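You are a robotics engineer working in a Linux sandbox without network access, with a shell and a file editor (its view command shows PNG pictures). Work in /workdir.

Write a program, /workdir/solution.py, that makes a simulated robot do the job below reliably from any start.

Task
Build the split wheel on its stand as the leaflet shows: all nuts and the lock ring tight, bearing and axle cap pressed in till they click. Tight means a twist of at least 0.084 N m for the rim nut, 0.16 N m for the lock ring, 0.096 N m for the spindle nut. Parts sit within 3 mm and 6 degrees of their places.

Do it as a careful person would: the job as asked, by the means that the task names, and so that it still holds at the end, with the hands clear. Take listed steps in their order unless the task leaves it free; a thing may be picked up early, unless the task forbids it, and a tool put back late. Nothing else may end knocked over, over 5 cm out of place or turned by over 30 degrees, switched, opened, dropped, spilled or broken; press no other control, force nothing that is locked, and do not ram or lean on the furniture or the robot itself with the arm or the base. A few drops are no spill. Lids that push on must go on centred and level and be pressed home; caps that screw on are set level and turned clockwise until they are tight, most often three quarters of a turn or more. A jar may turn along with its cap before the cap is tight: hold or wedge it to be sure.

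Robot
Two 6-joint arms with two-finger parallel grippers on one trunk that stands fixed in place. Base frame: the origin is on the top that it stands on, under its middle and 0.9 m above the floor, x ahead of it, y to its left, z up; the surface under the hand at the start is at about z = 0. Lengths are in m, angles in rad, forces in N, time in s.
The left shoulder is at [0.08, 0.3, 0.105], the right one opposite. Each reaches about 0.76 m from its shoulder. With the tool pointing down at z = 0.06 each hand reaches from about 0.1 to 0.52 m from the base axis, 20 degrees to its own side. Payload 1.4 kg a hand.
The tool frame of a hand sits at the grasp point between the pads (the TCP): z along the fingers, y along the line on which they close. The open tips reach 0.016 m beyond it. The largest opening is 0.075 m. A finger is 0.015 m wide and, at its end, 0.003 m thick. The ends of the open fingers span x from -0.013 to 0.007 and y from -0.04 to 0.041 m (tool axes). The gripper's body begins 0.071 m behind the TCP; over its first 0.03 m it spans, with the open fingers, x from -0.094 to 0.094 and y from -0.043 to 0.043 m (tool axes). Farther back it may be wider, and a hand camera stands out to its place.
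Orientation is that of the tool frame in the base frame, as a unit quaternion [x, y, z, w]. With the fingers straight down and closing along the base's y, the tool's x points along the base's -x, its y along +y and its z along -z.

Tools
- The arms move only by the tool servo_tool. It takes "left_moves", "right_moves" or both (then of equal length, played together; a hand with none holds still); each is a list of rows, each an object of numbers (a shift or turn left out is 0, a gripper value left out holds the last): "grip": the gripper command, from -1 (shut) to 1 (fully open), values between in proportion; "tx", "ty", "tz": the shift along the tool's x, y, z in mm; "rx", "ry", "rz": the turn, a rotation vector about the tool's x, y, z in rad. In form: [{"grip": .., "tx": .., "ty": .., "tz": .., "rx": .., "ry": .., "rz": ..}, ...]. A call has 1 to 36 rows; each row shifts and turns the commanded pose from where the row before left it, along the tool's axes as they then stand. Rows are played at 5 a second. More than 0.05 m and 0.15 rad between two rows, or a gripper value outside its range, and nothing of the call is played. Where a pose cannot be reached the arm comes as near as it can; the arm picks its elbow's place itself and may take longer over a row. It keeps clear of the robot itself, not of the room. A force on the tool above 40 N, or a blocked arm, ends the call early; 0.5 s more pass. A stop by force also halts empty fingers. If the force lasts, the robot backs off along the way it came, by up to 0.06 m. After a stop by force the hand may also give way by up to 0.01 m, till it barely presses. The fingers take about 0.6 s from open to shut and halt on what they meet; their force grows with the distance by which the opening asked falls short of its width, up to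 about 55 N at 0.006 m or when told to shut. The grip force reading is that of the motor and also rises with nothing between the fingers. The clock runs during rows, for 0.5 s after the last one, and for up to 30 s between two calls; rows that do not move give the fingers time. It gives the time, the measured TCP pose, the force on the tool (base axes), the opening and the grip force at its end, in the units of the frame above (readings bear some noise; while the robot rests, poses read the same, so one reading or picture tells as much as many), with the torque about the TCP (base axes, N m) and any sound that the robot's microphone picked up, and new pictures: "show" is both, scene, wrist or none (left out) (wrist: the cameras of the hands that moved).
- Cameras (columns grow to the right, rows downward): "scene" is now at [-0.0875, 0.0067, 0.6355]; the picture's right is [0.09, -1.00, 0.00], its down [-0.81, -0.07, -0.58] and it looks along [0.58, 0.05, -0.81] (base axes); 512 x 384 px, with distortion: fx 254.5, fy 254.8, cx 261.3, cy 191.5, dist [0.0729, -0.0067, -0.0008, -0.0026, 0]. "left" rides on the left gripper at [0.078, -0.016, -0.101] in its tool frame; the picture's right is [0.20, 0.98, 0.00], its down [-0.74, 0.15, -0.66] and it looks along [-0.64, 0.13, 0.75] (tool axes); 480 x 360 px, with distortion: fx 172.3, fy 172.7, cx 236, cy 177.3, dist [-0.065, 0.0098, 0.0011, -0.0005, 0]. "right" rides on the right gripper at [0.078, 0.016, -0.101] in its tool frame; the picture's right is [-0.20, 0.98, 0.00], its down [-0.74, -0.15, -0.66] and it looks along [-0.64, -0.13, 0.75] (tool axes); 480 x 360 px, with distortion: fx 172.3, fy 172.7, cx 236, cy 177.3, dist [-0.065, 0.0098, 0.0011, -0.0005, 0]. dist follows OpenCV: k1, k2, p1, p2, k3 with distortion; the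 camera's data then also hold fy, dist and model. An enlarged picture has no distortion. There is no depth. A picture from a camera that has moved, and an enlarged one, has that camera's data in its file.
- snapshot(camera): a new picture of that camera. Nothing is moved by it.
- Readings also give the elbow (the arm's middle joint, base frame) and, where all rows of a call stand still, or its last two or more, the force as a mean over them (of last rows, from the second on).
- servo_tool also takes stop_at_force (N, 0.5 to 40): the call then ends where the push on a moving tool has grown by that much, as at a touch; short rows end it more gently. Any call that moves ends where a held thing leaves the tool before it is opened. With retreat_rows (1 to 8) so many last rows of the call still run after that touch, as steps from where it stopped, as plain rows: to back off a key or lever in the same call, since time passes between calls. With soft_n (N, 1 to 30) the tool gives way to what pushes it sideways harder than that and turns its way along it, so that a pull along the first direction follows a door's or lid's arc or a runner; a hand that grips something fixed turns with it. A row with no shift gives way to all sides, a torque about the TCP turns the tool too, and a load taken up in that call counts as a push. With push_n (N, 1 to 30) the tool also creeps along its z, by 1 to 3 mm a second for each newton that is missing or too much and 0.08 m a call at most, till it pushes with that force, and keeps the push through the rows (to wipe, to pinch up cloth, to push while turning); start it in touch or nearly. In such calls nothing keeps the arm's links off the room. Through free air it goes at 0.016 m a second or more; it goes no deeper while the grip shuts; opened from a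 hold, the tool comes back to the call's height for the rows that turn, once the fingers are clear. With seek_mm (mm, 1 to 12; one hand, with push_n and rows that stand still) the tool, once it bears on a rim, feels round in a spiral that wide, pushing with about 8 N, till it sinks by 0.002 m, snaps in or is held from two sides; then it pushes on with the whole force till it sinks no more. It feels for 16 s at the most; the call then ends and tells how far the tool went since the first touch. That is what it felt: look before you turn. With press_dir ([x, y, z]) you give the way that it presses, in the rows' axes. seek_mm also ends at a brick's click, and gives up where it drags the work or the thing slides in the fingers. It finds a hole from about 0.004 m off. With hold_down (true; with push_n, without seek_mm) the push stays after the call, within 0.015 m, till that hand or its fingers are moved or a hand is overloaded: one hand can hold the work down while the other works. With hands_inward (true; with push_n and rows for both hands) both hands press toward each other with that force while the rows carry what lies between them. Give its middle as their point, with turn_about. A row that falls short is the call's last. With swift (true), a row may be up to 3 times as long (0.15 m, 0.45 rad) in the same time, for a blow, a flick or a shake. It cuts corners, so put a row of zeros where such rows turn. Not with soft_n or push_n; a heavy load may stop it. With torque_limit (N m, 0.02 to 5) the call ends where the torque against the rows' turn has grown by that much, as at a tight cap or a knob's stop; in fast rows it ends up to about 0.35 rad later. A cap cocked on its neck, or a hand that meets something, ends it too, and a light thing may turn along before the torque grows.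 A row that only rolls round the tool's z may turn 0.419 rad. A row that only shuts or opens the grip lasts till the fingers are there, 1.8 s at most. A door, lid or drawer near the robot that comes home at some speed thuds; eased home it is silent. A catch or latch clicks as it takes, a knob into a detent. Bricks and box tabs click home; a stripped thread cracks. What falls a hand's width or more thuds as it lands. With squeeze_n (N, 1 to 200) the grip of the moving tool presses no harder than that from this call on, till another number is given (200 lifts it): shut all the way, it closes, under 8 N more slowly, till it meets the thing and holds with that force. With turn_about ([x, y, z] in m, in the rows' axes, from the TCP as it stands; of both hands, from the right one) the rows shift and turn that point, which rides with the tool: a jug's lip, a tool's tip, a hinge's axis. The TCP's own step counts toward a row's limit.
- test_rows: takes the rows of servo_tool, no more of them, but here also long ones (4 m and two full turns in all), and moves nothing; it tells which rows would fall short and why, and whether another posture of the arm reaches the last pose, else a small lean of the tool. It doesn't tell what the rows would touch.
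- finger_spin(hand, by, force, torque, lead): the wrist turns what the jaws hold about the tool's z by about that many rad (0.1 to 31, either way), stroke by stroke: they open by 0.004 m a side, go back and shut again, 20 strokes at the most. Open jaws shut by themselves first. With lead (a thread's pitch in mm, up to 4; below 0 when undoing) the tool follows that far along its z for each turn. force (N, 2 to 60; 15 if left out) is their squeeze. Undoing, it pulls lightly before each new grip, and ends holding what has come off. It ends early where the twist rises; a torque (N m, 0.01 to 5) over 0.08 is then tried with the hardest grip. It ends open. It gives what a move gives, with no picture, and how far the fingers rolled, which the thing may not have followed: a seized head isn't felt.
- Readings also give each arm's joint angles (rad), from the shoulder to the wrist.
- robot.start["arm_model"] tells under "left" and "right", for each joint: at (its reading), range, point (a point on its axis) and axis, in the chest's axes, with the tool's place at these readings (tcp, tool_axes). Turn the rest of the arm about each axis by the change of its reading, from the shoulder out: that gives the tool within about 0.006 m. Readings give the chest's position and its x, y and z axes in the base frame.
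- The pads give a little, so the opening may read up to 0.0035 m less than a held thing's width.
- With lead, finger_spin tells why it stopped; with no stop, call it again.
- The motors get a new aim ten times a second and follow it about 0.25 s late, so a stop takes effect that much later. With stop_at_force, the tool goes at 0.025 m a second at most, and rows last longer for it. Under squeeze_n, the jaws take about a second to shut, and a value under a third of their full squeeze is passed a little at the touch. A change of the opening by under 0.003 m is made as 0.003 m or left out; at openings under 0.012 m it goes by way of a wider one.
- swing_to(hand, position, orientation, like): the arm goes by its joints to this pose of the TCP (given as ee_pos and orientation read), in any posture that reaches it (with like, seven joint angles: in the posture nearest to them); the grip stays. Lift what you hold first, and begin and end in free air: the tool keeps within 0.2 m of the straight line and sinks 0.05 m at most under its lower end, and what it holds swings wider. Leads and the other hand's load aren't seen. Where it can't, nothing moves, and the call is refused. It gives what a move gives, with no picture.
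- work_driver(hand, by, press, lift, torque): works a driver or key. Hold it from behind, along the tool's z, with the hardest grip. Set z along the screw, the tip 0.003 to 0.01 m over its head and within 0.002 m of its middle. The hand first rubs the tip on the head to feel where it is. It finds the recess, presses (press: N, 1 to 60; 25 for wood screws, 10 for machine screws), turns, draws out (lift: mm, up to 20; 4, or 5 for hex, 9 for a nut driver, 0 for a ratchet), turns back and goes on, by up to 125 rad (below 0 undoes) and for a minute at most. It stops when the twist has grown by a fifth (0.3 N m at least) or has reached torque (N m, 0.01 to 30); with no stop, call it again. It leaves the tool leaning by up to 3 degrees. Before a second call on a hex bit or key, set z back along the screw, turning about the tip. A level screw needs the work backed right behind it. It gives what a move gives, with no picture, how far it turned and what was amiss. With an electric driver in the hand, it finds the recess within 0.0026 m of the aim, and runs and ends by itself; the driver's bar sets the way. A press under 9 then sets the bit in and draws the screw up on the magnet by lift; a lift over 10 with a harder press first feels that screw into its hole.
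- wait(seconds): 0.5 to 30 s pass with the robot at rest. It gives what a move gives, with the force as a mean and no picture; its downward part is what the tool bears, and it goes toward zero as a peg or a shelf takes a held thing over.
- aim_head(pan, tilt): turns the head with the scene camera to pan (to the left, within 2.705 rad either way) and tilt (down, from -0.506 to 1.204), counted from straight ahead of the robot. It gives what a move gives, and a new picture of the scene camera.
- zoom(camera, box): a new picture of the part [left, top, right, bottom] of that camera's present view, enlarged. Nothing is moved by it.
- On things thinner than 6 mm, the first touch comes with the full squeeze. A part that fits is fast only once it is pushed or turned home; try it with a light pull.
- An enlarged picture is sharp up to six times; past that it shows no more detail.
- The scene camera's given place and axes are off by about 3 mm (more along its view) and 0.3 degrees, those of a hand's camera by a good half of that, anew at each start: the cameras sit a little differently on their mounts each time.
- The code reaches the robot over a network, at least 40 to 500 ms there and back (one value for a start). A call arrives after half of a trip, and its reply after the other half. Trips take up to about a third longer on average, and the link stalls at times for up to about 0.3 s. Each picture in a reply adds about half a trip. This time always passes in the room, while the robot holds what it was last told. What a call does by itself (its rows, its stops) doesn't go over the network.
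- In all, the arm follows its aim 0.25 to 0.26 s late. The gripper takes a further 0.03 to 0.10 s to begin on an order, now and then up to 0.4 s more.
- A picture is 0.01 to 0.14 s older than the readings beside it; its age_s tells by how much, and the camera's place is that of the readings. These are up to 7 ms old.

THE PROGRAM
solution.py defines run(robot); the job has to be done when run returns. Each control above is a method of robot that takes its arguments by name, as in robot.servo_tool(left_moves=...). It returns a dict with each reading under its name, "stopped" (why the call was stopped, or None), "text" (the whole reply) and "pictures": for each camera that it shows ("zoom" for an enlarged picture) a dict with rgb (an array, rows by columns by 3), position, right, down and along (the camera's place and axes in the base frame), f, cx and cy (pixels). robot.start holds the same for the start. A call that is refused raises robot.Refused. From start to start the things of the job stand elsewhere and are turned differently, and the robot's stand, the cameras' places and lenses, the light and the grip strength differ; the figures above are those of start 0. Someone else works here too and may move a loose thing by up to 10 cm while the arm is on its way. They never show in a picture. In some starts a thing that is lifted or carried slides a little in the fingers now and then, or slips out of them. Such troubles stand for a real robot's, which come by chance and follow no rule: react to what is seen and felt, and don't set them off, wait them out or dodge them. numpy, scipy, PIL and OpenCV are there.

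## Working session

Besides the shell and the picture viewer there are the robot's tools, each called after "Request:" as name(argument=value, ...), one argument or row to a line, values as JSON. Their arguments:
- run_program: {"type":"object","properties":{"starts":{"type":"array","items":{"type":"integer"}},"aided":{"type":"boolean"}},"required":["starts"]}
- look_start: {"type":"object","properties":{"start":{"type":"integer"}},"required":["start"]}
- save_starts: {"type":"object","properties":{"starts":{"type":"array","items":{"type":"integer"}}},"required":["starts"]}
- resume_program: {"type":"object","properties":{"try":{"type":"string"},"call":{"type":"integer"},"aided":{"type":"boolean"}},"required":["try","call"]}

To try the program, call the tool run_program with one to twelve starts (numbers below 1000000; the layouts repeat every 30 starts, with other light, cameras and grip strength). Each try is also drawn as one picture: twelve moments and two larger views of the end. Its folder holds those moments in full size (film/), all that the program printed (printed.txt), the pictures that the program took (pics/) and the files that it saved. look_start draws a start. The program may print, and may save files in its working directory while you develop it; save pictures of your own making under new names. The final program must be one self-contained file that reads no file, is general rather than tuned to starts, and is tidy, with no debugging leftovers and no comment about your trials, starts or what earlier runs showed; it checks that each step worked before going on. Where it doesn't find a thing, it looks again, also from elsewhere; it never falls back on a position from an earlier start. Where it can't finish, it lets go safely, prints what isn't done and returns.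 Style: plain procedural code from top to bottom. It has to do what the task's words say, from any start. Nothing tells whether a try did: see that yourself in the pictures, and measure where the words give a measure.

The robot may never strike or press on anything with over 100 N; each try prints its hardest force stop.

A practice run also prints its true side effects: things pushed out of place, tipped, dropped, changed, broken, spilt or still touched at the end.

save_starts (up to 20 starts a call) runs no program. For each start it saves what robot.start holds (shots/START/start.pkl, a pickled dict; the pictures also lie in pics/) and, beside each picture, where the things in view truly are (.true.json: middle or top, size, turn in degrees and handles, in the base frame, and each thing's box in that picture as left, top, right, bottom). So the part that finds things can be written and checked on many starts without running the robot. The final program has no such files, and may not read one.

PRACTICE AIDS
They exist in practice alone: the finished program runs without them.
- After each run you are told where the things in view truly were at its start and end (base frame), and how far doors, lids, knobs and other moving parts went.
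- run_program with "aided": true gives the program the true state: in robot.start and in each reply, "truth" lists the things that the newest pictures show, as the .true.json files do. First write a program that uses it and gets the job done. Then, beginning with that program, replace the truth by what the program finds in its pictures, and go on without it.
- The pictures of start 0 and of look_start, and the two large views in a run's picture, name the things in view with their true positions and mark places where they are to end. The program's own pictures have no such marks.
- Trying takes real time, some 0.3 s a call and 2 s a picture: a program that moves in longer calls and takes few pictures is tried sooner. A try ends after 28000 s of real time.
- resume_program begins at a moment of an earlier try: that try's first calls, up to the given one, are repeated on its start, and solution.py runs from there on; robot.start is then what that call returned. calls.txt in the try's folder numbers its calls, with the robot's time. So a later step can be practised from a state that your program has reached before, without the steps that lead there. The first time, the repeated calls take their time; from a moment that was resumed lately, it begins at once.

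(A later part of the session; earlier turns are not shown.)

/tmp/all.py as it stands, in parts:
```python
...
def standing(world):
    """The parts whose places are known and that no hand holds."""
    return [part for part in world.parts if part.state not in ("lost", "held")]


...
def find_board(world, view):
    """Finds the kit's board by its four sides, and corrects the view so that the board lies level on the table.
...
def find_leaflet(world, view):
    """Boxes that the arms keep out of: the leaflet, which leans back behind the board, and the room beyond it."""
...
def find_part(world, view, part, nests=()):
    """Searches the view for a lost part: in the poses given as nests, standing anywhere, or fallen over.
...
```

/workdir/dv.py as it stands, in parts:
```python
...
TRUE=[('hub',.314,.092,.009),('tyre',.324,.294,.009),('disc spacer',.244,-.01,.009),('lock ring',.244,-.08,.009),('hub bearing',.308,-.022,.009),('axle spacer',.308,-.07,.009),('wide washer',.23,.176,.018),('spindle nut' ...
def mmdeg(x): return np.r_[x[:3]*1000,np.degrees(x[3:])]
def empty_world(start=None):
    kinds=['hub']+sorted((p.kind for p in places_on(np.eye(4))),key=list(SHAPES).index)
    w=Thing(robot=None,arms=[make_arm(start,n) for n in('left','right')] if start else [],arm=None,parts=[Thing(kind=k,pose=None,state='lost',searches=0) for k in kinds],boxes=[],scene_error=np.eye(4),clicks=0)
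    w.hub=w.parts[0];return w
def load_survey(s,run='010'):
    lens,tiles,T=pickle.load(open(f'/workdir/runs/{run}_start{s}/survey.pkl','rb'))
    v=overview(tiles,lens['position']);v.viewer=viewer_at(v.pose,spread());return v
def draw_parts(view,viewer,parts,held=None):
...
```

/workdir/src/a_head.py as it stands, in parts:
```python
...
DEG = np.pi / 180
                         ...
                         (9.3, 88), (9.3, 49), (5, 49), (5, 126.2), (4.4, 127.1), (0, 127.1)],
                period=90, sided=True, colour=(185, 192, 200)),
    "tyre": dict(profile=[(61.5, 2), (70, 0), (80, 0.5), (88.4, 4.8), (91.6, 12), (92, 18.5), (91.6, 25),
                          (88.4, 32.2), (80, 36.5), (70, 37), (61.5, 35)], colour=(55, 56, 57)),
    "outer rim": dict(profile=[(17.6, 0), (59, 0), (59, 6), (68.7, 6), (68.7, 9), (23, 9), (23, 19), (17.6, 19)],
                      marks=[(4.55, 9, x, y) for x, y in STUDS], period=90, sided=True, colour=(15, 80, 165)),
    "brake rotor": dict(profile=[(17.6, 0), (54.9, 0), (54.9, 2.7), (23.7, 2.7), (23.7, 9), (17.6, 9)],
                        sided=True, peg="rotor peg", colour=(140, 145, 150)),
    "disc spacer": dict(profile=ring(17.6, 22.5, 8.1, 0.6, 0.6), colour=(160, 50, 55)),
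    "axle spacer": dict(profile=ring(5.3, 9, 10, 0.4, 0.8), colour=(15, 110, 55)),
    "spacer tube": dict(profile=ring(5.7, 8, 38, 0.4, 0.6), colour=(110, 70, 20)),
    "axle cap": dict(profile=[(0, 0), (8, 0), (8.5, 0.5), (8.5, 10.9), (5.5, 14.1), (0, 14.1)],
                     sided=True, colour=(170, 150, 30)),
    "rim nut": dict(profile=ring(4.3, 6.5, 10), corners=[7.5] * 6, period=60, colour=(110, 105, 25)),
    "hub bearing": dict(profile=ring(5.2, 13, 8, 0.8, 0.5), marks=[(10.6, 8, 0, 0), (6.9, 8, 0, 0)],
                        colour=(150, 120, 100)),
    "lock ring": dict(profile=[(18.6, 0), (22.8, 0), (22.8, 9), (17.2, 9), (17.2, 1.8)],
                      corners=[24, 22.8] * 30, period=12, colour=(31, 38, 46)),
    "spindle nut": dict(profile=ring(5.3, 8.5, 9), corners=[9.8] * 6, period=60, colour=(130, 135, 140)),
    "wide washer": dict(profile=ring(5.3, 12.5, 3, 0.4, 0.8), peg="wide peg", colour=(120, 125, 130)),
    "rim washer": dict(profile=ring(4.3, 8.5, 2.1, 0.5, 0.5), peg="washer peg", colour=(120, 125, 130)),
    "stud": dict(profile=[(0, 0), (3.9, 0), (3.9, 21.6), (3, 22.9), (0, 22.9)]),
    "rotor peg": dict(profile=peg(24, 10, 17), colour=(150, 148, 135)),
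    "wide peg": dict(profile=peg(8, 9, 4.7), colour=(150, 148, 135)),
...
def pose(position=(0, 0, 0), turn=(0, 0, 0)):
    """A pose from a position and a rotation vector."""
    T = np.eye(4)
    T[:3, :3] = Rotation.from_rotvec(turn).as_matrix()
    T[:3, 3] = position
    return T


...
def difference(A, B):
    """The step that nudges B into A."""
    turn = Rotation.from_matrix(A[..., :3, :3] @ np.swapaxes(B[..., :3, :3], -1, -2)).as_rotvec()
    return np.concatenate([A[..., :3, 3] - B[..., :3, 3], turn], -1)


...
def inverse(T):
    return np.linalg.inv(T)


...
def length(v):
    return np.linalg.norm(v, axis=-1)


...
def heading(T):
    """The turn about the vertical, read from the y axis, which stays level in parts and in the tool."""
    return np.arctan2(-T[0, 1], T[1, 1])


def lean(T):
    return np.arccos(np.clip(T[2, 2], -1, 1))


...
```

```bash
cd /workdir && cat src/h_work.py src/i_fasten.py src/j_main.py
```

```text
# ---------------------------------------------------------------- getting ready and searching

def look_from_afar(world, arm, point, turn=0.0):
    """Looks about a point from a safe distance, with the wrist rolled by about that much. Returns the view."""
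    sight = unit(TIP * UP - arm.mount[:3, 3])
    ways = np.array([(yaw, pitch * DEG, distance) for yaw in YAWS for pitch in (0, 12, 24) for distance in (0.11, 0.15)])
    poses = np.array([pointing_down(point, yaw, pitch) @ pose(-TIP * UP - distance * sight) for yaw, pitch, distance in ways])
    q, room = joints_for(arm, poses)
    usable = (room > 0.08) & (clearance(world, arm, q, arm.width) > 29 * MM)
    if not usable.any():
        raise Setback("there is no place to look from")
    costs = np.abs(q[:, 5] - turn) + ways @ [0, 0.5, 5]
    travel(world, arm, poses[np.argmin(np.where(usable, costs, np.inf))])
    return look(world, arm, about=box_about(pose(point - 20 * MM * UP), 85 * MM, 30 * MM))


def call_up(world, arm):
    """Makes this arm the one at work: parks the other, and calibrates this one if that is still to do."""
    for other in world.arms:
        if other is not arm:
            park(world, other)
    world.arm, turns, good_looks = arm, [0.5, -0.5, 0, 1.1, -1.1], 0
    while not arm.calibrated:
        if not turns:
            raise Setback(f"the {arm.name} hand can't find its bearings")
        arm.mount_known = arm.mount_known or calibrate_mount(world, arm)
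        good_looks += look_from_afar(world, arm, world.hub.pose[:3, 3] + 50 * MM * UP, turns.pop(0)).placed
        arm.calibrated = good_looks >= 2


def search_views(world, part):
    """Yields views in which a lost part may show: from where the hand is, from the head, then from all round."""
    part.searches += 1
    if part.pose is not None and part.searches % 2 and world.arm and not world.arm.parked:
        under = np.r_[part.pose[:2, 3], floor_under(world, part.pose[None, :3, 3])]
        yield look(world, world.arm, about=box_about(pose(under), radius_of(part.kind) + 45 * MM, 20 * MM))
    yield scene_view(world, 0)
    round_the_wheel = [(0, 0, 0.05), (0.08, 0.08, 0), (0.08, -0.08, 0), (-0.09, 0, 0)]
    along_the_board = [(0, y, 0) for y in (0.16, -0.16, 0.3, -0.3)]
    for point in world.hub.pose[:3, 3] + np.array(round_the_wheel + along_the_board):
        arm = min(world.arms, key=lambda arm: length(arm.points[0] - point))
        call_up(world, arm)
        for turn in (1.3, -1.3):
            yield look_from_afar(world, arm, point, turn)


def locate(world, part, place):
    """Looks for a lost part, also on its place, on its way down to it and on its pegs. Returns whether it was found."""
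    nests = [raised(place.pose, height) for height in [place.rest, *place.gates]]
    nests += [raised(p.pose, height_of(p.kind) - 3 * MM) for p in world.parts if p.kind == SHAPES[part.kind].get("peg")]
    return any(find_part(world, view, part, nests) for view in search_views(world, part))


def see(world, arm, part, doubt, least=100):
    """Looks at a part, which counts as lost if it does not show."""
    if not look(world, arm, part, doubt, least=least).seen:
        part.state = "lost"
        raise Setback("it is not where it was")


def home_in(world, arm, part, doubt, target, tolerance):
    """Moves the empty hand till a look at the part shows it at the pose target(), within so many mm along its axes."""
    for attempt in range(4):
        (see if part.state == "loose" else look)(world, arm, part, doubt)
        miss = difference(target(), tool_pose(arm))
        near = (np.abs(miss[:3] @ target()[:3, :3]) < np.array(tolerance) * MM).all() and length(miss[3:]) < 4 * DEG
        if near or attempt == 3:
            return
        trim(arm)
        move(world, arm, target(), run_up=miss[2] > -8 * MM)


# ---------------------------------------------------------------- picking and placing

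def take(world, part, plan):
    """Picks the part up as planned."""
    arm, kind, planned, hover = plan.arm, part.kind, part.pose, hover_height(part)
    above, askew = raised(planned @ plan.grasp, hover), 2 * DEG < lean(planned) < 30 * DEG
    call_up(world, arm)
    if np.trace(tool_doubt(arm, joints_for(arm, above)[0][0])[:3, :3]) > (4.5 * MM) ** 2:
        look_from_afar(world, arm, planned[:3, 3], joints_for(arm, above)[0][0, 5])
    travel(world, arm, above, opening_for(kind, 14))
    see(world, arm, part, doubt_of(part, 3, 0.3 + askew, 3 * askew, 6), least=160)
    if length((part.pose - planned)[:3, 3]) > 8 * MM:
        raise Setback("it has been moved")
    trim(arm)
    move(world, arm, part.pose @ plan.grasp)
    home_in(world, arm, part, doubt_of(part, 0.7, 0.2, askew, 2), lambda: part.pose @ plan.grasp, (2, 2.5, 1.5))
    if plan.feels:
        follow(world, arm, eased(arm.aim, raised(arm.aim, -3 * MM), 2 * MM))
    play(world, arm, [arm.aim], 0, squeeze_n=GRASPS[kind].get("squeeze", 200))
    if not -4 * MM < arm.width - GRASPS[kind]["across"] * MM < 2.5 * MM:
        part.state = "lost"
        raise Setback("the fingers did not get hold of it")
    grip = inverse(plan.grasp)
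    arm.grip = arm.anchor = nudged(grip, difference(inverse(tool_pose(arm)) @ part.pose, grip) * [1, 0, 1, 0, 1, 0])
    arm.held, part.state = part, "held"
    move(world, arm, raised(tool_pose(arm), hover + 5 * MM), 6 * MM)
    trim(arm)
    look(world, arm)


def let_go(world, arm, state, T):
    """Opens the fingers, so that the part comes to lie at the pose, and lifts them clear of it."""
    part, opening = arm.held, max(opening_for(arm.held.kind, 7), arm.width + 7 * MM)
    arm.held, arm.lead, part.state, part.pose = None, np.zeros(6), state, T
    part.doubt = doubt_of(part, 0.35, 0.3, 0.2, 1)
    move(world, arm, tool_pose(arm), opening=opening)
    if arm.width < opening - 3 * MM:
        play(world, arm, [arm.aim], opening)
    withdraw(world, arm)


def set_down(world, arm):
    """Stands the held part on a free spot of the board."""
    rest = plan_rest(world, arm)
    travel(world, arm, raised(rest, 25 * MM) @ inverse(arm.grip))
    for height in (8 * MM, -1.5 * MM):
        look(world, arm, least=160)
        trim(arm)
        move(world, arm, raised(rest, height) @ inverse(arm.grip), 4 * MM)
    let_go(world, arm, "loose", pose(np.r_[held_pose(arm)[:2, 3], BOARD_SIZE[2]], heading(rest) * UP))


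def held_target(arm, place, height):
    """Where the held part is to be, this high over its place, with the tool turned as little as can be."""
    turn = wrapped(heading(held_pose(arm)) - heading(place.pose))
    return raised(place.pose, height) @ about_z(turn - wrapped(turn, place.period) * (place.period > YAW_STEP))


def miss_at(world, arm, place, height):
    """Looks at the held part over its place, and returns the step that would bring it to that height there."""
    look(world, arm, about=box_about(raised(place.pose, height - 15 * MM), max(radius_of(place.kind), 20 * MM), 15 * MM))
    return difference(held_target(arm, place, height), held_pose(arm))


def line_up(world, arm, place, height, tolerance):
    """Brings the held part over its place in free air, looking till it is there."""
    for attempt in range(5):
        miss, allowed = miss_at(world, arm, place, height), tolerance * (1 + attempt / 4)
        trim(arm)
        if attempt == 4 or (length(miss[:2]) < allowed and abs(miss[2]) < 2.5 * MM and length(miss[3:]) < 40 * allowed):
            return
        move(world, arm, held_target(arm, place, height) @ inverse(arm.grip), run_up=miss[2] > -8 * MM)


def feel_round(world, arm, shift, radius):
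    """Shifts the command and leads it round in a spiral, twisting the held part to and fro."""
    aims = []
    for k in range(1, 21):
        size, angle = radius * min(k / 10, 1, (20 - k) / 2), k * np.pi / 4
        step = shift * min(k / 3, 1) + size * np.r_[np.cos(angle), np.sin(angle), 0, 0, 0, 15 * np.sin(angle / 2)]
        aims.append(nudged(arm.aim @ arm.grip, step) @ inverse(arm.grip))
    follow(world, arm, aims)


def sink_to(world, arm, place, height, slack):
    """Lowers the held part to a height, feeling for the way where it catches. Returns whether it came near enough."""
    move(world, arm, held_target(arm, place, height) @ inverse(arm.grip), 5 * MM)
    for radius in (2.5 * MM, 4 * MM, None):
        miss = miss_at(world, arm, place, height)
        if miss[2] > -slack:
            return True
        if radius:
            feel_round(world, arm, miss * [1, 1, 0, 1, 1, 1] - np.r_[1.5 * MM * UP, 0, 0, 0], radius)
    return False


def thread_on(world, arm, place, gate):
    """Takes the held part down through a tight entry."""
    for attempt in range(3):
        line_up(world, arm, place, gate + 3.5 * MM, 0.7 * MM)
        if sink_to(world, arm, place, gate - 7 * MM, 3.7 * MM):
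            return
        move(world, arm, held_target(arm, place, gate + 9 * MM) @ inverse(arm.grip))
    raise Setback("it does not go on")


def deliver(world, arm, place):
    """Carries the held part to the wheel and lets it go on its place; a nut is first given a short turn."""
    place.clicks = world.clicks
    travel(world, arm, raised(plan_goal(world, arm, place), place.rise) @ inverse(arm.grip))
    if place.rise > place.gates[0] + 10 * MM:
        line_up(world, arm, place, place.rise, 2 * MM)
    for gate in place.gates:
        thread_on(world, arm, place, gate)
    height, slack = (place.drop, 4 * MM) if place.drop else (place.rest - 2.5 * MM, 5 * MM)
    if not sink_to(world, arm, place, height, slack):
        raise Setback("it does not go down to its place")
    if place.first_turn:
        start = raised(tool_pose(arm), -1.5 * MM)
        swing(world, arm, start, place, -place.first_turn, 0.14, torque_limit=place.twist)
    let_go(world, arm, "placed", held_target(arm, place, place.rest))


def sits(part, place):
    """Whether the part lies on its place, though it may still have to be screwed or pressed home."""
    off = (part.pose - place.pose)[:3, 3]
    return length(off[:2]) < 2.5 * MM and -2.5 * MM < off[2] < place.rest + 2.5 * MM and lean(part.pose) < 5 * DEG


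# ---------------------------------------------------------------- screwing and pressing

def swing(world, arm, start, place, angle, pace, opening=None, **options):
    """Turns the tool from a true pose about the place's axis, following the thread if the fingers are shut.

    With an opening, the fingers first get time to go there. Returns why that ended early, or None.
    """
    angles = np.linspace(0, angle, int(abs(angle) / pace) + 2)
    angles = angles[1:] if opening is None else np.r_[0, 0, 0, angles]
    sink = place.pitch / (2 * np.pi) * (not opening)
    targets = turned_about(place.pose[:3, 3], angles[:, None] * UP, angles[:, None] * sink * UP) @ start
    aims = aims_for(arm, np.array([joints_to(arm, T) for T in targets]))
    return play(world, arm, aims, opening, swift=pace > 0.145, **options)


def tighten(world, arm, place, strokes):
    """Turns the gripped nut on in small steps while the wrist has room. Returns whether its twist was reached."""
    start, angle = tool_pose(arm), 0.0
    room = wrapped(heading(start) - strokes.last - np.pi / 2) + np.pi / 2 + YAW_STEP
    while arm.twist < place.twist and angle < room:
        swing(world, arm, turned_about(place.pose[:3, 3], [-angle * UP])[0] @ start, place, -6 * DEG, 0.06)
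        angle += 6 * DEG
    return arm.twist >= place.twist


def screw_down(world, arm, nut, place):
    """Turns a nut home stroke by stroke: briskly while it is far from its seat, then slowly till it is tight."""
    strokes, opening, period = plan_strokes(world, arm, nut, place), opening_for(nut.kind, 12), period_of(nut.kind)
    doubt, tight = spread(0.3, 1.5, 0.5, 8), False

    def first_yaw():
        return strokes.first + wrapped(heading(nut.pose) - strokes.first + period / 4, period) - period / 4

    def first_pose():
        return stroke_pose(nut, first_yaw(), strokes.pitch)

    travel(world, arm, raised(first_pose(), place.rise - place.rest + 3 * MM), opening)
    for stroke in range(30):
        home_in(world, arm, nut, doubt, first_pose, (1.5, 1.5, 1.5))
        before, angle, left = heading(tool_pose(arm)), strokes.last - first_yaw(), (nut.pose - place.pose)[2, 3]
        near = left < place.pitch * abs(angle) / (2 * np.pi) + 0.8 * MM
        stop = swing(world, arm, first_pose(), place, angle, 0.14 if near else 0.35, 0,
                     torque_limit=0.6 * place.twist, squeeze_n=200 if near and period < YAW_STEP else 30)
        if arm.width < (GRASPS[nut.kind]["across"] - 4) * MM:
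            nut.state = "lost"
            raise Setback("the fingers did not get hold of it")
        tight = (stop or arm.twist > place.twist / 2) and tighten(world, arm, place, strokes)
        turned = wrapped(heading(tool_pose(arm)) - before + np.pi / 2) - np.pi / 2
        nut.pose = raised(nut.pose, turned * place.pitch / (2 * np.pi)) @ about_z(turned)
        if tight:
            break
        yaw = strokes.last + wrapped(heading(tool_pose(arm)) - strokes.last - np.pi / 2) + np.pi / 2
        swing(world, arm, stroke_pose(nut, yaw, strokes.pitch), place, first_yaw() - yaw, 0.35, opening)
    move(world, arm, tool_pose(arm), opening=opening)
    trim(arm)
    withdraw(world, arm)
    look(world, arm, nut, doubt)
    if not tight or (nut.pose - place.pose)[2, 3] > 1.5 * MM:
        raise Setback("it binds before it is home" if tight else "it does not get tight")


def press_home(world, arm, part, place):
    """Presses on the part with the fingertips, harder and harder, till it clicks.

    The arm is soft: the force comes from commanding it that far beyond the part.
    """
    if world.clicks > place.clicks:
        return
    offset, doubt = plan_press(world, arm, part, place), spread(0.3, 1, 0.5)
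    over_spindle = max((place.pose[2, 3] + place.rise) - top_of(part, place)[2], 8 * MM)
    travel(world, arm, pose(top_of(part, place) + over_spindle * UP) @ offset, place.press)
    for height, tolerance in ((over_spindle, 1.5), (4 * MM, 0.9))[over_spindle < 10 * MM:]:
        home_in(world, arm, part, doubt, lambda: pose(top_of(part, place) + height * UP) @ offset, (tolerance, tolerance, 2))
    start, level = arm.aim, tool_pose(arm)[2, 3]
    for depth in np.array([10, 24, 36, 46, 55, 64]) * MM:
        stop = play(world, arm, eased(arm.aim, raised(start, -depth), 4 * MM))
        if stop or world.clicks > place.clicks or tool_pose(arm)[2, 3] < level - 16 * MM:
            break
    follow(world, arm, eased(arm.aim, raised(start, 4 * MM), 8 * MM))
    trim(arm)
    withdraw(world, arm)
    look(world, arm, part, doubt)
    if world.clicks == place.clicks and (part.pose - place.pose)[2, 3] > 0.4 * place.rest:
        raise Setback("it did not click")


# ---------------------------------------------------------------- the job

def places_on(hub):
    """The leaflet's steps as places in the base frame; the studs are taken crosswise."""
    places = []
    for step in STEPS:
        mm = {key: step.get(key, 0) * MM for key in ("seat", "rest", "drop", "pitch", "press")}
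        top = (73.3 if step.get("studs") else 127) * MM
        for x, y in [STUDS[k] for k in (0, 2, 1, 3)] if step.get("studs") else [(0, 0)]:
            places.append(Thing(
                kind=step["kind"], pose=hub @ pose((x * MM, y * MM, mm["seat"])), rise=top + 6 * MM - mm["seat"],
                gates=[gate * MM - mm["seat"] for gate in step["gates"]], twist=step.get("twist"),
                period=period_of(step["kind"]) if step["kind"] == "outer rim" else YAW_STEP,
                first_turn=60 * DEG * ("pitch" in step), pressed="press" in step, clicks=0, **mm))
    return places


def back_off(world, arm):
    """Gets the hand clear after a setback, opening it first unless it holds a part."""
    try:
        if not arm.held:
            play(world, arm, [arm.aim], min(max(arm.width + 8 * MM, 25 * MM), OPENING))
        withdraw(world, arm)
        trim(arm)
    except Setback as setback:
        print(f"The {arm.name} hand could not back off: {setback}.")


def shift(world, part):
    """Lifts a part, however it lies, and stands it on a free spot."""
    plan = plan_lift(world, part)
    if plan is None:
        part.state = "lost"
        raise Setback("it can't be reached")
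    take(world, part, plan)
    set_down(world, plan.arm)


def fit_step(world, part, place):
    """Does the next thing that brings the part nearer to being fitted. Returns whether it now is."""
    if part.state == "loose" and sits(part, place):
        part.state = "placed"
    elif part.state == "loose":
        plan = plan_carry(world, part, place) if lean(part.pose) < 30 * DEG else None
        take(world, part, plan) if plan else shift(world, part)
        place.tries = 0
    elif part.state == "held":
        place.tries += 1
        deliver(world, world.arm, place) if place.tries <= 2 else set_down(world, world.arm)
    else:
        if world.arm.parked:
            look_from_afar(world, world.arm, place.pose[:3, 3])
        see(world, world.arm, part, doubt_of(part, 0.5, 3, 1, 3))
        if not sits(part, place):
            part.state = "loose"
            raise Setback("it has not gone down to its place")
        if place.pitch:
            screw_down(world, world.arm, part, place)
        if place.pressed:
            press_home(world, world.arm, part, place)
        return True
    return False


def clear_step(world, part, place):
    """Does the next thing that gets the part out of the tyre's way. Returns whether it now is."""
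    if part.state == "held":
        set_down(world, world.arm)
    elif in_the_way(world, part):
        shift(world, part)
    else:
        return True
    return False


def in_the_way(world, part):
    """Whether the part would be out of the fingers' reach under the tyre's bulge."""
    return length((part.pose - world.hub.pose)[:2, 3]) - radius_of(part.kind) < radius_of("tyre") + 8 * MM


def persist(world, step, part, place):
    """Repeats a step till it is finished, recovering from setbacks and looking for the part when it is lost."""
    for attempt in range(24):
        try:
            if part.state == "lost" and not locate(world, part, place):
                break
            if step(world, part, place):
                return
        except Setback as setback:
            print(f"Trouble with the {part.kind}: {setback}.")
            back_off(world, world.arm)
    raise Setback(f"the {part.kind} " + ("is nowhere to be seen" if part.state == "lost" else "could not be fitted"))


def put_away(world):
    """Puts down whatever is still held and takes the hands clear."""
    for arm in sorted(world.arms, key=lambda arm: arm.parked):
        for attempt in range(3):
            try:
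                if arm.held:
                    set_down(world, arm)
                park(world, arm)
            except Setback as setback:
                print(f"Trouble with the {arm.name} hand: {setback}.")
                back_off(world, arm)


def run(robot):
    todo = places_on(np.eye(4))
    kinds = ["hub"] + sorted((place.kind for place in todo), key=list(SHAPES).index)
    world = Thing(robot=robot, arms=[make_arm(robot.start, name) for name in ("left", "right")], arm=None,
                  parts=[Thing(kind=kind, pose=None, state="lost", searches=0) for kind in kinds],
                  boxes=[], scene_error=np.eye(4), clicks=0)
    world.hub = world.parts[0]
    try:
        survey(world)
        todo = places_on(world.hub.pose)
        call_up(world, min(world.arms, key=lambda arm: length(arm.points[0] - world.hub.pose[:3, 3])))
        for part in [part for part in world.parts if part.state == "loose" and in_the_way(world, part)]:
            persist(world, clear_step, part, next(place for place in todo if place.kind == part.kind))
        while todo:
            spares = [part for part in world.parts if part.kind == todo[0].kind and part.state != "placed"]
            persist(world, fit_step, min(spares, key=lambda part: part.state == "lost"), todo[0])
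            print(f"Fitted: {todo.pop(0).kind}.")
    except Setback as setback:
        print(f"Stopped, since {setback}. Not done: {', '.join(place.kind for place in todo)}.")
    put_away(world)
```

```bash
cd /workdir && cat dv.py devtail.py mock.py; cat /tmp/s2.py; cat /tmp/t3.py; ls runs; ls runs/010_start6 | head -50
```

```text
import sys,glob,pickle,time,json,os
import numpy as np, cv2
from PIL import Image
np.set_printoptions(precision=2,suppress=True,linewidth=190)
_src=''.join(open(f).read() for f in sorted(glob.glob('/workdir/src/*.py')))
open('/tmp/all.py','w').write(_src)
exec(compile(_src,'/tmp/all.py','exec'),globals())
def tile(ims,cols,out='/tmp/m.png'):
    h=max(i.shape[0] for i in ims);w=max(i.shape[1] for i in ims)
    M=np.zeros((h*((len(ims)+cols-1)//cols),w*cols,3),np.uint8)
    for k,i in enumerate(ims): M[k//cols*h:k//cols*h+i.shape[0],k%cols*w:k%cols*w+i.shape[1]]=i
    Image.fromarray(M).save(out)
TRUE=[('hub',.314,.092,.009),('tyre',.324,.294,.009),('disc spacer',.244,-.01,.009),('lock ring',.244,-.08,.009),('hub bearing',.308,-.022,.009),('axle spacer',.308,-.07,.009),('wide washer',.23,.176,.018),('spindle nut',.219,.114,.009),('spacer tube',.24,-.158,.009),('axle cap',.402,.186,.009),('outer rim',.352,-.178,.009),('brake rotor',.262,-.279,.019)]+[('rim washer',x,.422,.018) for x in(.272,.312,.352,.392)]+[('rim nut',x,y,.009) for x in(.36,.402) for y in(-.018,-.062)]
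def mmdeg(x): return np.r_[x[:3]*1000,np.degrees(x[3:])]
def empty_world(start=None):
    kinds=['hub']+sorted((p.kind for p in places_on(np.eye(4))),key=list(SHAPES).index)
    w=Thing(robot=None,arms=[make_arm(start,n) for n in('left','right')] if start else [],arm=None,parts=[Thing(kind=k,pose=None,state='lost',searches=0) for k in kinds],boxes=[],scene_error=np.eye(4),clicks=0)
    w.hub=w.parts[0];return w
def load_survey(s,run='010'):
    lens,tiles,T=pickle.load(open(f'/workdir/runs/{run}_start{s}/survey.pkl','rb'))
    v=overview(tiles,lens['position']);v.viewer=viewer_at(v.pose,spread());return v
def draw_parts(view,viewer,parts,held=None):
    im=view.rgb.clip(0,255).astype(np.uint8).copy();fits=[fit_of(p.kind,p.pose,spread()) for p in parts]
    trace_edges(view,viewer,fits,[])
    sets=[(f,(255,0,255)) for f in fits]
    if held:
        load,viewer.load=viewer.load,[];h=fit_of(held.kind,held.pose,spread());trace_edges(view,viewer,[h],fits);viewer.load=load;sets.append((h,(0,255,0)))
    for f,c in sets:
        uv=np.rint(project(view,carried(f.pose,f.points))).astype(int);im[uv[:,1],uv[:,0]]=c
    return im


# ================================================================ dev only
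import pickle, time, traceback, base64, zlib
np.set_printoptions(precision=2, suppress=True, linewidth=190, formatter={'float':lambda v:'%.2f'%v if abs(v)<0.995 else '%.1f'%v})
STARTS={254.5:0,219.5:1,217.9:2,213.0:3,194.9:4,206.7:5,206.9:6,235.1:7,207.9:8,193.5:9,185.2:10,240.7:11,200.6:12,196.0:13,199.0:14,206.4:15,207.2:16,198.5:17,216.7:18,244.1:19}
TRUE=[('hub',.314,.092,.009),('tyre',.324,.294,.009),('disc spacer',.244,-.01,.009),('lock ring',.244,-.08,.009),('hub bearing',.308,-.022,.009),('axle spacer',.308,-.07,.009),('wide washer',.23,.176,.018),('spindle nut',.219,.114,.009),('spacer tube',.24,-.158,.009),('axle cap',.402,.186,.009),('outer rim',.352,-.178,.009),('brake rotor',.262,-.279,.019)]+[('rim washer',x,.422,.018) for x in(.272,.312,.352,.392)]+[('rim nut',x,y,.009) for x in(.36,.402) for y in(-.018,-.062)]
D=Thing(calls=0,time=0.0,n=0,file=None,last=None,truth={},world=None)
def mmdeg(x): return np.r_[x[:3]*1000,np.degrees(x[3:])]
def log(*a):
    if D.file is None: D.file=open('log.txt','a')
    print('%4d %6.1f'%(D.calls,D.time),*a,file=D.file,flush=True)
class Spy:
    def __init__(s,robot): s._r=robot; s.start=robot.start; s.Refused=robot.Refused
    def __getattr__(s,name):
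        f=getattr(s._r,name)
        def call(**k):
            r=f(**k);D.calls+=1;D.time=r.get('time',D.time);D.last=r
            if name in('zoom','snapshot'):
                D.picture=list(r['pictures'].values())[0]
                if 'truth' in r: D.truth=r['truth']
                return r
            hand=k.get('hand') or ('left' if 'left_moves' in k else 'right' if 'right_moves' in k else 'left')
            rows=k.get(hand+'_moves',[])
            extra=[l for l in r['text'].split('\n') if not l.startswith(('left_','right_','time','chest','head','left joints','right joints')) and l.strip()]
            log('  >',name,hand[0],len(rows),{a:b for a,b in k.items() if not a.endswith('moves') and a!='hand'} or '','F',np.array(r[hand+'_wrist_force']),'Tq',np.array(r[hand+'_torque']),'w %.1f'%(r[hand+'_grip_width']*1000),'gf',r[hand+'_gripper_force'],'z %.1f'%(1000*r[hand+'_ee_pos'][2]),'q5,7',np.array(r[hand+'_joint angles'])[[4,6]],r['stopped'] or '',' | '.join(extra)[:400])
            return r
        return call
def draw(view,fit,arm,text=''):
    im=view.rgb.astype(np.uint8).copy();fits=list(fit.of.values())
    for f,(on,_) in zip(fits,visible_edges(view,[Thing(kind=f.part.kind,pose=f.placed) for f in fits],[],fit.tool.pose,arm.width)):
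        uv=np.rint(project(view,carried(f.placed,on))).astype(int)
        im[uv[:,1],uv[:,0]]=(0,255,0) if f is fit.grip else (255,0,255)
    cv2.putText(im,text,(3,24),0,0.4,(255,255,0),1)
    return im
def frozen(world):
    r=world.robot;world.robot=None;b=pickle.dumps(world);world.robot=r;return b
_match_view=match_view
def match_view(world,arm,view,wanted=(),grip_doubt=None):
    os_state=(frozen(world),arm.name,D.picture,[([p is w for p in world.parts].index(True),d) for w,d in wanted],grip_doubt)
    t=time.process_time();fit=_match_view(world,arm,view,wanted,grip_doubt);t=time.process_time()-t
    pickle.dump(os_state,open('v%04d.pkl'%D.calls,'wb'))
    s='look m=%.2f n=%d dtool %s wheel %.1f'%(fit.match,fit.count,mmdeg(difference(fit.tool.pose,tool_pose(arm))),heading(fit.turn@world.hub.pose)/DEG)
    for p,_ in wanted:
        f=fit.of[id(p)];s+=' | %s m=%.2f n=%d d %s'%(p.kind,f.match,f.count,mmdeg(difference(f.pose,p.pose)))
    if fit.grip: s+=' | held m=%.2f n=%d d %s'%(fit.grip.match,fit.grip.count,mmdeg(difference(fit.grip.pose,arm.grip)))
    log(s,'%.1fs'%t)
    cv2.imwrite('v%04d.jpg'%D.calls,draw(view,fit,arm,'%d %.2f'%(D.calls,fit.match))[...,::-1],[1,92])
    return fit
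_move=move
def move(world,arm,target,*a,**k):
    before=mmdeg(difference(target,tool_pose(arm)));ok=_move(world,arm,target,*a,**k)
    log('move',before,'miss',mmdeg(difference(target,tool_pose(arm))),'lag',mmdeg(difference(arm.aim,arm.reading))[:3],'' if ok else 'STOPPED');return ok
_travel=travel
def travel(world,arm,target,*a,**k):
    t=time.process_time();ok=_travel(world,arm,target,*a,**k)
    log('travel',arm.name,target[:3,3]*1000,'miss',mmdeg(difference(target,tool_pose(arm))),'' if ok else 'FAILED','%.1fs'%(time.process_time()-t));return ok
_calibrate_mount=calibrate_mount
def calibrate_mount(world,arm):
    m=arm.mount;ok=_calibrate_mount(world,arm);pickle.dump((D.picture,m,arm.width,arm.reading),open('tips%04d.pkl'%D.calls,'wb'))
    log('mount',arm.name,ok,(arm.mount-m)[:3,3]*1000);return ok
def checkpoint(world,tag):
    log('CHECKPOINT',tag);open('cp%04d.pkl'%D.calls,'wb').write(frozen(world))
def true_world(robot):
    world=Thing(robot=robot,parts=[Thing(kind=k,pose=pose(p),state='loose',doubt=spread(0.2,0.1,0,0.1)) for k,*p in TRUE])
    world.hub=world.parts[0];world.hub.doubt=spread();world.hub.state='fitted';world.wheel_doubt=0.7
    world.leaflet=Thing(pose=pose((0.428+0.15*np.tan(12*DEG),0.029,0.15),(0,12*DEG,0)),size=np.array([0.004,0.42,0.307]))
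    world.arms=[make_arm(robot,n) for n in('left','right')]
    return world
_sink_to=sink_to
def sink_to(world,arm,place,height,beyond):
    ok=_sink_to(world,arm,place,height,beyond)
    log('SINK',arm.held.kind,ok,'to %.1f'%(height*1000),mmdeg(difference(held_pose(arm),held_target(world,arm,place,0))));return ok
_line_up=line_up
def line_up(world,arm,place,height,tol):
    n=D.calls;ok=_line_up(world,arm,place,height,tol)
    log('LINED',arm.held.kind,ok,'calls',D.calls-n,mmdeg(difference(held_pose(arm),held_target(world,arm,place,height))));return ok
_feel_round=feel_round
def feel_round(world,arm,shift,*a):
    log('FEEL',mmdeg(shift));_feel_round(world,arm,shift,*a)
def truth_of(kind):
    T=D.truth
    things=T['things'] if isinstance(T,dict) and 'things' in T else T
    return [([round(v*1000) for v in t['centre']],t.get('tilt'),t.get('yaw')) for t in things if kind in t['name'] and t['centre'][2]>0.03]
"""offline smoke test: ideal arm, no vision. usage: mock.py START"""
import sys,os,pickle
import numpy as np
src=open('/workdir/solution.py').read()
G={'__name__':'sol'};exec(compile(src,'/workdir/solution.py','exec'),G);globals().update({k:v for k,v in G.items() if not k.startswith('__')})
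os.makedirs('/tmp/mock',exist_ok=True);os.chdir('/tmp/mock');open('log.txt','w').close()
start=pickle.load(open('/workdir/shots/%s/start.pkl'%sys.argv[1],'rb'))
class Robot:
    Refused=RuntimeError
    def __init__(s):
        s.start=start;s.arms={n:make_arm(s,n) for n in('left','right')};s.t=0;s.state=dict(start)
    def reply(s,**k): return dict(s.state,time=s.t,stopped=None,text='',truth=[],**k)
    def servo_tool(s,**k):
        for n,a in s.arms.items():
            rows=k.get(n+'_moves')
            if not rows: continue
            assert 1<=len(rows)<=36
            for r in rows:
                t=np.array([r.get(x,0) for x in('tx','ty','tz')])*MM;w=np.array([r.get(x,0) for x in('rx','ry','rz')]);m=3 if k.get('swift') else 1
                assert np.linalg.norm(t)<=0.05*m and np.linalg.norm(w)<=0.15*m,(t,w)
                a.aim=a.aim@pose(t,w)
                if 'grip' in r: a.width=(r['grip']+1)/2*OPENING
            q,room=joints_for(a,a.aim)
            if room[0]<-0.005: print('MOCK out of reach',room,a.aim[:3,3])
            s.t+=0.8+0.2*len(rows);q7=np.zeros(7);q7[JOINTS]=q[0]
            w=a.width
            if w==0 and G.get('NEAR'): w=(GRASPS[G['NEAR'].kind]['across']-1.5)*MM
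            s.state.update({n+'_ee_pos':a.aim[:3,3].tolist(),n+'_orientation':Rotation.from_matrix(a.aim[:3,:3]).as_quat().tolist(),n+'_joint angles':q7.tolist(),n+'_grip_width':w})
        return s.reply()
    def aim_head(s,**k): return s.reply()
    def wait(s,**k): return s.reply()
    def zoom(s,**k): return dict(pictures={'zoom':start['pictures']['scene']},truth=[])
    snapshot=zoom
def look(world,arm,part=None,doubt=None,about=None,grip_doubt=None):
    if part: G['NEAR']=part
    world.robot._r.t+=1
    return Thing(seen=bool(part),holding=bool(arm.held),match=1,count=100)
G['look']=look;G['calibrate_mount']=lambda w,a:True
if len(sys.argv)>2: exec(sys.argv[2],G)
r=Robot();G['run'](r);print('time',r.t)
exec(open('/workdir/dv.py').read())
cols={}
for s in range(12):
    t=time.time();v=load_survey(s);w=empty_world();ok=find_board(w,v);boxes=find_leaflet(w,v)
    print(s,ok,mmdeg(difference(w.board.pose,pose((.314,.054,.0045)))),'leaflet',boxes[0].pose[:3,3]*1000,boxes[0].size[1],'%.1fs'%(time.time()-t))
    off=w.board.pose@inverse(pose((.314,.054,.0045)))
    on=carried(w.board.pose,(grid_of(*[np.linspace(-0.46,0.46,n) for n in(15,50)])+UP/2)*BOARD_SIZE)
    sm=v.rgb[pixel_index(project(v,on),v.rgb.shape[:2])];sm=sm[sm[:,2]>sm[:,0]*1.1];g=BOARD_COLOUR/(np.median(sm,0)+1)
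    print('   board samples',len(sm),np.median(sm,0))
    for k,*p in TRUE:
        px=v.rgb[pixel_index(project(v,carried(off@pose(p),body_points(k,60))),v.rgb.shape[:2])]*g
        cols.setdefault(k,[]).append(np.median(px,0))
        if 'peg' in SHAPES[k]: cols.setdefault(SHAPES[k]['peg'],[]).append(v.rgb[pixel_index(project(v,carried(off@pose(p),height_of(k)*UP[None])),v.rgb.shape[:2])][0]*g)
for k,c in cols.items(): print(k,np.median(c,0).round(),np.min(c,0).round(),np.max(c,0).round(),SHAPES[k]['colour'])
exec(open('/workdir/dv.py').read())
start=pickle.load(open('/workdir/shots/1/start.pkl','rb'))
robot=Thing(start=start)
world=true_world();world.robot=robot;world.hub=world.parts[0]
world.leaflet=Thing(pose=pose((0.428+0.15*np.tan(12*DEG),0.029,0.15),(0,12*DEG,0)),size=np.array([0.004,0.42,0.307]))
arms=[make_arm(robot,n) for n in('left','right')]
for a in arms:a.calibrated=True
def P(seat,top,xy=(0,0),period=15,drop=0,sweep=0): return Thing(pose=world.hub.pose@pose((*xy,seat*MM)),rise=(top+6-seat)*MM,period=period,drop=drop*MM,sweep=sweep)
studs=bolt_circle(.05,4,45)
SW=int(sys.argv[1])
seq=[('tyre',P(18.4,127,drop=13)),('outer rim',P(50.4,127,period=90))]+[('rim washer',P(59.4,73.3,s,drop=3.5)) for s in studs]+[('rim nut',P(61.4,73.3,s,sweep=SW)) for s in studs]+[('disc spacer',P(69.4,127)),('brake rotor',P(77.4,127)),('lock ring',P(86.4,127,sweep=SW)),('spacer tube',P(49,127,drop=18.5)),('hub bearing',P(87,127,drop=6)),('axle spacer',P(95,127)),('wide washer',P(105,127)),('spindle nut',P(108,127,sweep=SW)),('axle cap',P(117,127))]
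for kind,pl in seq:
    part=[p for p in world.parts if p.kind==kind and p.state=='loose'][0]
    t=time.time();b=plan_carry(world,part,pl,arms)
    if b is None: print(kind,part.pose[:2,3],'none')
    else:
        qa,ra=joints_for(b.arm,part.pose@b.grasp);qb,rb=joints_for(b.arm,raised(b.goal,pl.rise)@b.grasp)
        yw=lambda T: round(np.degrees(np.arctan2(-T[0,1],T[1,1])))
        print(f'{kind:12s}',part.pose[:2,3],b.arm.name,'cost %.1f pitch %d'%(b.cost,round(b.pitch/DEG)),'yaw',yw(part.pose@b.grasp),qa[0,[3,5]],'->',yw(b.goal@b.grasp),qb[0,[3,5]],(b.goal@b.grasp)[:2,3],'%.1fs'%(time.time()-t))
    part.pose=pl.pose;part.state='fitted'
002_start0
003_start0
004_start0
005_start0
006_start0
007_start1
007_start2
007_start3
008_start0
009_start0
009_start1
009_start2
009_start3
010_start0
010_start1
010_start10
010_start11
010_start2
010_start3
010_start4
010_start5
010_start6
010_start7
010_start8
010_start9
calls.txt
cp0019.pkl
cp0039.pkl
cp0044.pkl
cp0068.pkl
cp0073.pkl
cp0092.pkl
cp0097.pkl
cp0123.pkl
cp0128.pkl
cp0151.pkl
cp0156.pkl
cp0174.pkl
cp0179.pkl
film
film.png
log.txt
pics
printed.txt
solution.py
survey.pkl
tips0002.pkl
tips0004.pkl
v0017.jpg
v0017.pkl
v0019.jpg
v0019.pkl
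v0021.jpg
v0021.pkl
v0023.jpg
v0023.pkl
v0025.jpg
v0025.pkl
v0028.jpg
v0028.pkl
v0030.jpg
v0030.pkl
v0032.jpg
v0032.pkl
v0033.jpg
v0033.pkl
v0035.jpg
v0035.pkl
v0037.jpg
v0037.pkl
v0039.jpg
v0039.pkl
v0041.jpg
v0041.pkl
v0044.jpg
```

View /workdir/start0/pics/000_scene.png

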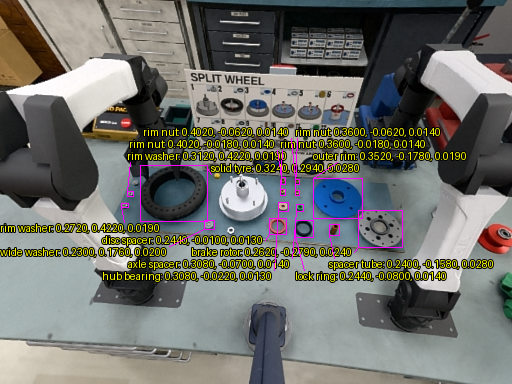

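```bash
cd /workdir && python3 - <<'E'
import re
s=open('src/a_head.py').read()
for a,b in [("(185, 192, 200)","(208, 217, 209)"),("(55, 56, 57)","(58, 60, 55)"),("(15, 80, 165)","(18, 92, 167)"),("(140, 145, 150)","(174, 182, 174)"),("(160, 50, 55)","(212, 91, 82)"),("(15, 110, 55)","(13, 95, 47)"),("(110, 70, 20)","(95, 65, 16)"),("(170, 150, 30)","(211, 178, 38)"),("(110, 105, 25)","(100, 100, 20)"),("(150, 120, 100)","(185, 137, 93)"),("(31, 38, 46)","(32, 38, 46)"),("(130, 135, 140)","(190, 200, 193)"),('peg="wide peg", colour=(120, 125, 130)','peg="wide peg", colour=(154, 162, 160)'),('peg="washer peg", colour=(120, 125, 130)','peg="washer peg", colour=(144, 149, 144)'),("(150, 148, 135)","(180, 182, 165)")]:
    assert a in s,a
    s=s.replace(a,b)
open('src/a_head.py','w').write(s)
E
cat > /tmp/s3.py <<'E'
exec(open('/workdir/dv.py').read())
ims=[]
for s in map(int,sys.argv[1:]):
    t=time.time();v=load_survey(s);w=empty_world();ok=find_board(w,v);w.boxes=find_leaflet(w,v)
    off=w.board.pose@inverse(pose((.314,.054,.0045)))
    out=[]
    for p in w.parts[:]:
        t1=time.time();ok=find_part(w,v,p)
        if not ok: out.append('%s MISSING'%p.kind);continue
        T=inverse(off)@p.pose
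        d=min([T[:3,3]-np.array(q[1:]) for q in TRUE if q[0]==p.kind],key=length)*1000
        if length(d)>1.0 or lean(T)>0.02 or time.time()-t1>3: out.append('%s %s lean %.0f %.1fs'%(p.kind,d,lean(T)/DEG,time.time()-t1))
    print(s,'off',mmdeg(difference(w.board.pose,pose((.314,.054,.0045))))[[0,1,5]],'hub yaw %.1f'%(heading(w.hub.pose)/DEG),out,'%.1fs'%(time.time()-t),flush=True)
    Image.fromarray(draw_parts(v,v.viewer,standing(w))).save('/tmp/sv%d.png'%s)
E
(python3 /tmp/s3.py 0 1 2 3 4 5 > /tmp/o1 2>&1 &) ; python3 /tmp/s3.py 6 7 8 9 10 11; sleep 5; cat /tmp/o1
```

```text
6 off [4.59 1.74 0.08] hub yaw 0.4 ['hub [0.07 2.41 0.  ] lean 0 9.8s', 'tyre [1.87 4.49 0.  ] lean 0 4.9s', 'outer rim [1.22 0.63 0.  ] lean 0 7.5s', 'brake rotor MISSING', 'disc spacer [0.3  1.72 0.  ] lean 0 0.5s', 'axle spacer [0.8  1.32 0.  ] lean 0 0.5s', 'axle cap [ 2.1   3.55 -0.  ] lean 0 0.5s', 'rim nut [1.65 1.47 0.  ] lean 0 0.5s', 'rim nut [1.65 1.47 0.  ] lean 0 0.5s', 'rim nut [1.65 1.47 0.  ] lean 0 0.4s', 'rim nut [1.65 1.47 0.  ] lean 0 0.5s', 'hub bearing [0.74 1.8  0.  ] lean 0 0.7s', 'lock ring [-0.03  1.5   0.  ] lean 0 1.0s', 'spindle nut [ 0.    2.61 -0.  ] lean 0 0.9s', 'wide washer [225.65  37.97 -18.  ] lean 0 1.7s', 'rim washer [0.66 5.06 0.  ] lean 0 0.9s', 'rim washer [1.08 5.05 0.  ] lean 0 1.0s', 'rim washer [1.48 5.19 0.  ] lean 0 1.0s', 'rim washer [1.83 5.53 0.  ] lean 0 1.1s'] 45.8s
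7 off [0.04 2.07 0.28] hub yaw 0.3 ['brake rotor [-0.26  0.06  0.  ] lean 0 4.3s', 'axle spacer [ 0.51 -1.36  9.03] lean 90 2.5s'] 33.2s
8 off [-1.76 -2.73 -0.19] hub yaw -0.2 ['brake rotor [-0.26 -0.08  0.  ] lean 0 5.1s', 'wide washer [ 119.53 -679.78  -18.  ] lean 0 1.8s'] 32.2s
9 off [ 9.64 -4.12 -0.23] hub yaw -0.2 ['tyre [ 0.7 -0.2  0. ] lean 0 7.0s', 'brake rotor MISSING', 'axle cap [ 1.1  -0.21  0.  ] lean 0 1.0s', 'wide washer [ 119.56 -678.63  -18.  ] lean 0 2.2s', 'rim washer [1.35 0.55 0.  ] lean 0 1.6s', 'rim washer [0.98 0.37 0.  ] lean 0 1.9s'] 42.7s
10 off [-1.91 -2.53 -0.15] hub yaw 0.5 ['hub [ 0.82  0.58 -0.  ] lean 0 9.0s', 'tyre [ 0.01  0.24 -0.  ] lean 0 4.7s', 'outer rim [ 1.22  3.13 -0.  ] lean 0 6.7s', 'brake rotor [1.47 3.92 0.  ] lean 0 4.2s', 'disc spacer [ 1.45  1.27 -0.  ] lean 0 0.5s', 'axle spacer [ 1.07  2.03 -0.  ] lean 0 0.6s', 'spacer tube [ 1.95  2.16 -0.  ] lean 0 0.8s', 'axle cap [-7.26 -3.09  8.5 ] lean 90 3.1s', 'rim nut [0.37 2.11 0.  ] lean 0 0.8s', 'rim nut [0.37 2.11 0.  ] lean 0 0.8s', 'rim nut [0.37 2.11 0.  ] lean 0 0.8s', 'rim nut [0.37 2.11 0.  ] lean 0 0.7s', 'hub bearing [ 0.95  1.6  -0.  ] lean 0 0.6s', 'lock ring [ 1.36  1.83 -0.  ] lean 0 1.0s', 'spindle nut [ 1.36  0.48 -0.  ] lean 0 1.4s', 'wide washer [ 120.54 -672.33  -18.  ] lean 0 1.9s'] 50.8s
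11 off [-2.2  -0.59 -0.23] hub yaw -0.1 ['hub [ 0.55  0.36 -0.  ] lean 0 12.3s', 'outer rim [ 0.94  2.15 -0.  ] lean 0 7.7s', 'brake rotor [1.05 2.65 0.  ] lean 0 3.9s', 'disc spacer [ 0.95  0.63 -0.  ] lean 0 0.4s', 'axle spacer [ 0.74  1.17 -0.  ] lean 0 0.8s', 'spacer tube [1.31 1.46 0.  ] lean 0 0.4s', 'rim nut [0.08 1.44 0.  ] lean 0 0.9s', 'rim nut [0.08 1.44 0.  ] lean 0 0.8s', 'rim nut [0.08 1.44 0.  ] lean 0 0.8s', 'rim nut [0.08 1.44 0.  ] lean 0 0.8s', 'hub bearing [ 0.65  1.01 -0.  ] lean 0 0.9s', 'lock ring [ 1.06  1.17 -0.  ] lean 0 0.9s', 'wide washer [ 120.03 -674.16  -18.  ] lean 0 1.5s'] 49.3s
0 off [-0.54  3.33  0.22] hub yaw 0.3 ['brake rotor MISSING', 'wide washer [ 119.25 -679.24  -18.  ] lean 0 2.7s'] 36.4s
1 off [ 0.38  2.4  -0.2 ] hub yaw -0.1 ['brake rotor [-0.37  0.06  0.  ] lean 0 3.1s', 'wide washer [ 119.59 -679.34  -18.  ] lean 0 2.2s', 'rim washer [  89.86 -535.67  -18.  ] lean 0 2.1s'] 28.3s
2 off [ 5.37  3.03 -0.19] hub yaw -0.1 ['hub [-0.02 -2.57  0.  ] lean 0 9.8s', 'tyre [ 1.92 -0.49  0.  ] lean 0 5.5s', 'outer rim [ 0.97 -4.01  0.  ] lean 0 8.4s', 'brake rotor MISSING', 'disc spacer [ 0.41 -2.99  0.  ] lean 0 0.7s', 'axle spacer [ 0.74 -3.35  0.  ] lean 0 0.7s', 'spacer tube [ 0.03 -3.76 -0.  ] lean 0 0.8s', 'axle cap [ 2.19 -1.43  0.  ] lean 0 0.7s', 'rim nut [ 1.35 -3.29 -0.  ] lean 0 1.0s', 'rim nut [ 1.69 -3.27  0.  ] lean 0 0.9s', 'rim nut [ 1.69 -3.27  0.  ] lean 0 0.7s', 'rim nut [ 1.69 -3.27  0.  ] lean 0 0.8s', 'hub bearing [ 0.82 -3.02 -0.  ] lean 0 0.9s', 'lock ring [ 0.05 -3.25  0.  ] lean 0 0.5s', 'spindle nut [-0.11 -2.35 -0.  ] lean 0 1.5s', 'wide washer [ 0.02 -2.16  0.  ] lean 0 1.6s', 'rim washer [ 1.26 -0.08  0.  ] lean 0 1.0s', 'rim washer [2.03 0.39 0.  ] lean 0 1.0s', 'rim washer [1.48 0.35 0.  ] lean 0 1.9s'] 49.3s
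3 off [-4.59  5.25  0.02] hub yaw -0.0 ['hub [ 1.78  1.56 -0.  ] lean 0 10.6s', 'tyre [ 0.44  0.46 -0.  ] lean 0 7.0s', 'outer rim [ 1.43  4.24 -0.  ] lean 0 7.9s', 'brake rotor [1.63 5.09 0.  ] lean 0 4.6s', 'disc spacer [ 1.84  2.44 -0.  ] lean 0 0.7s', 'axle spacer [1.16 3.13 0.  ] lean 0 0.7s', 'spacer tube [2.21 3.6  0.  ] lean 0 1.0s', 'axle cap [0.5  1.19 0.  ] lean 0 0.7s', 'rim nut [0.61 3.03 0.  ] lean 0 0.9s', 'rim nut [0.61 3.03 0.  ] lean 0 1.0s', 'rim nut [0.61 3.03 0.  ] lean 0 1.0s', 'rim nut [0.61 3.03 0.  ] lean 0 0.8s', 'hub bearing [1.31 2.71 0.  ] lean 0 0.7s', 'lock ring [ 1.85  3.11 -0.  ] lean 0 0.6s', 'spindle nut [2.1  1.53 0.  ] lean 0 1.3s', 'wide washer [ 120.   -670.73  -18.  ] lean 0 1.9s', 'rim washer [ 1.72 -0.02  0.  ] lean 0 1.0s', 'rim washer [1.91 0.3  0.  ] lean 0 1.4s', 'rim washer [ 1.19 -0.07  0.  ] lean 0 1.7s'] 54.9s
4 off [-1.2  -6.37 -0.25] hub yaw -0.2 ['brake rotor [-0.41  0.13  0.  ] lean 0 4.7s'] 33.8s
5 off [ 2.06  1.07 -0.18] hub yaw 0.1 ['outer rim [-0.11  0.06  0.  ] lean 0 9.4s', 'brake rotor MISSING', 'wide washer [ 119.71 -679.34  -18.  ] lean 0 1.7s'] 41.5s
```

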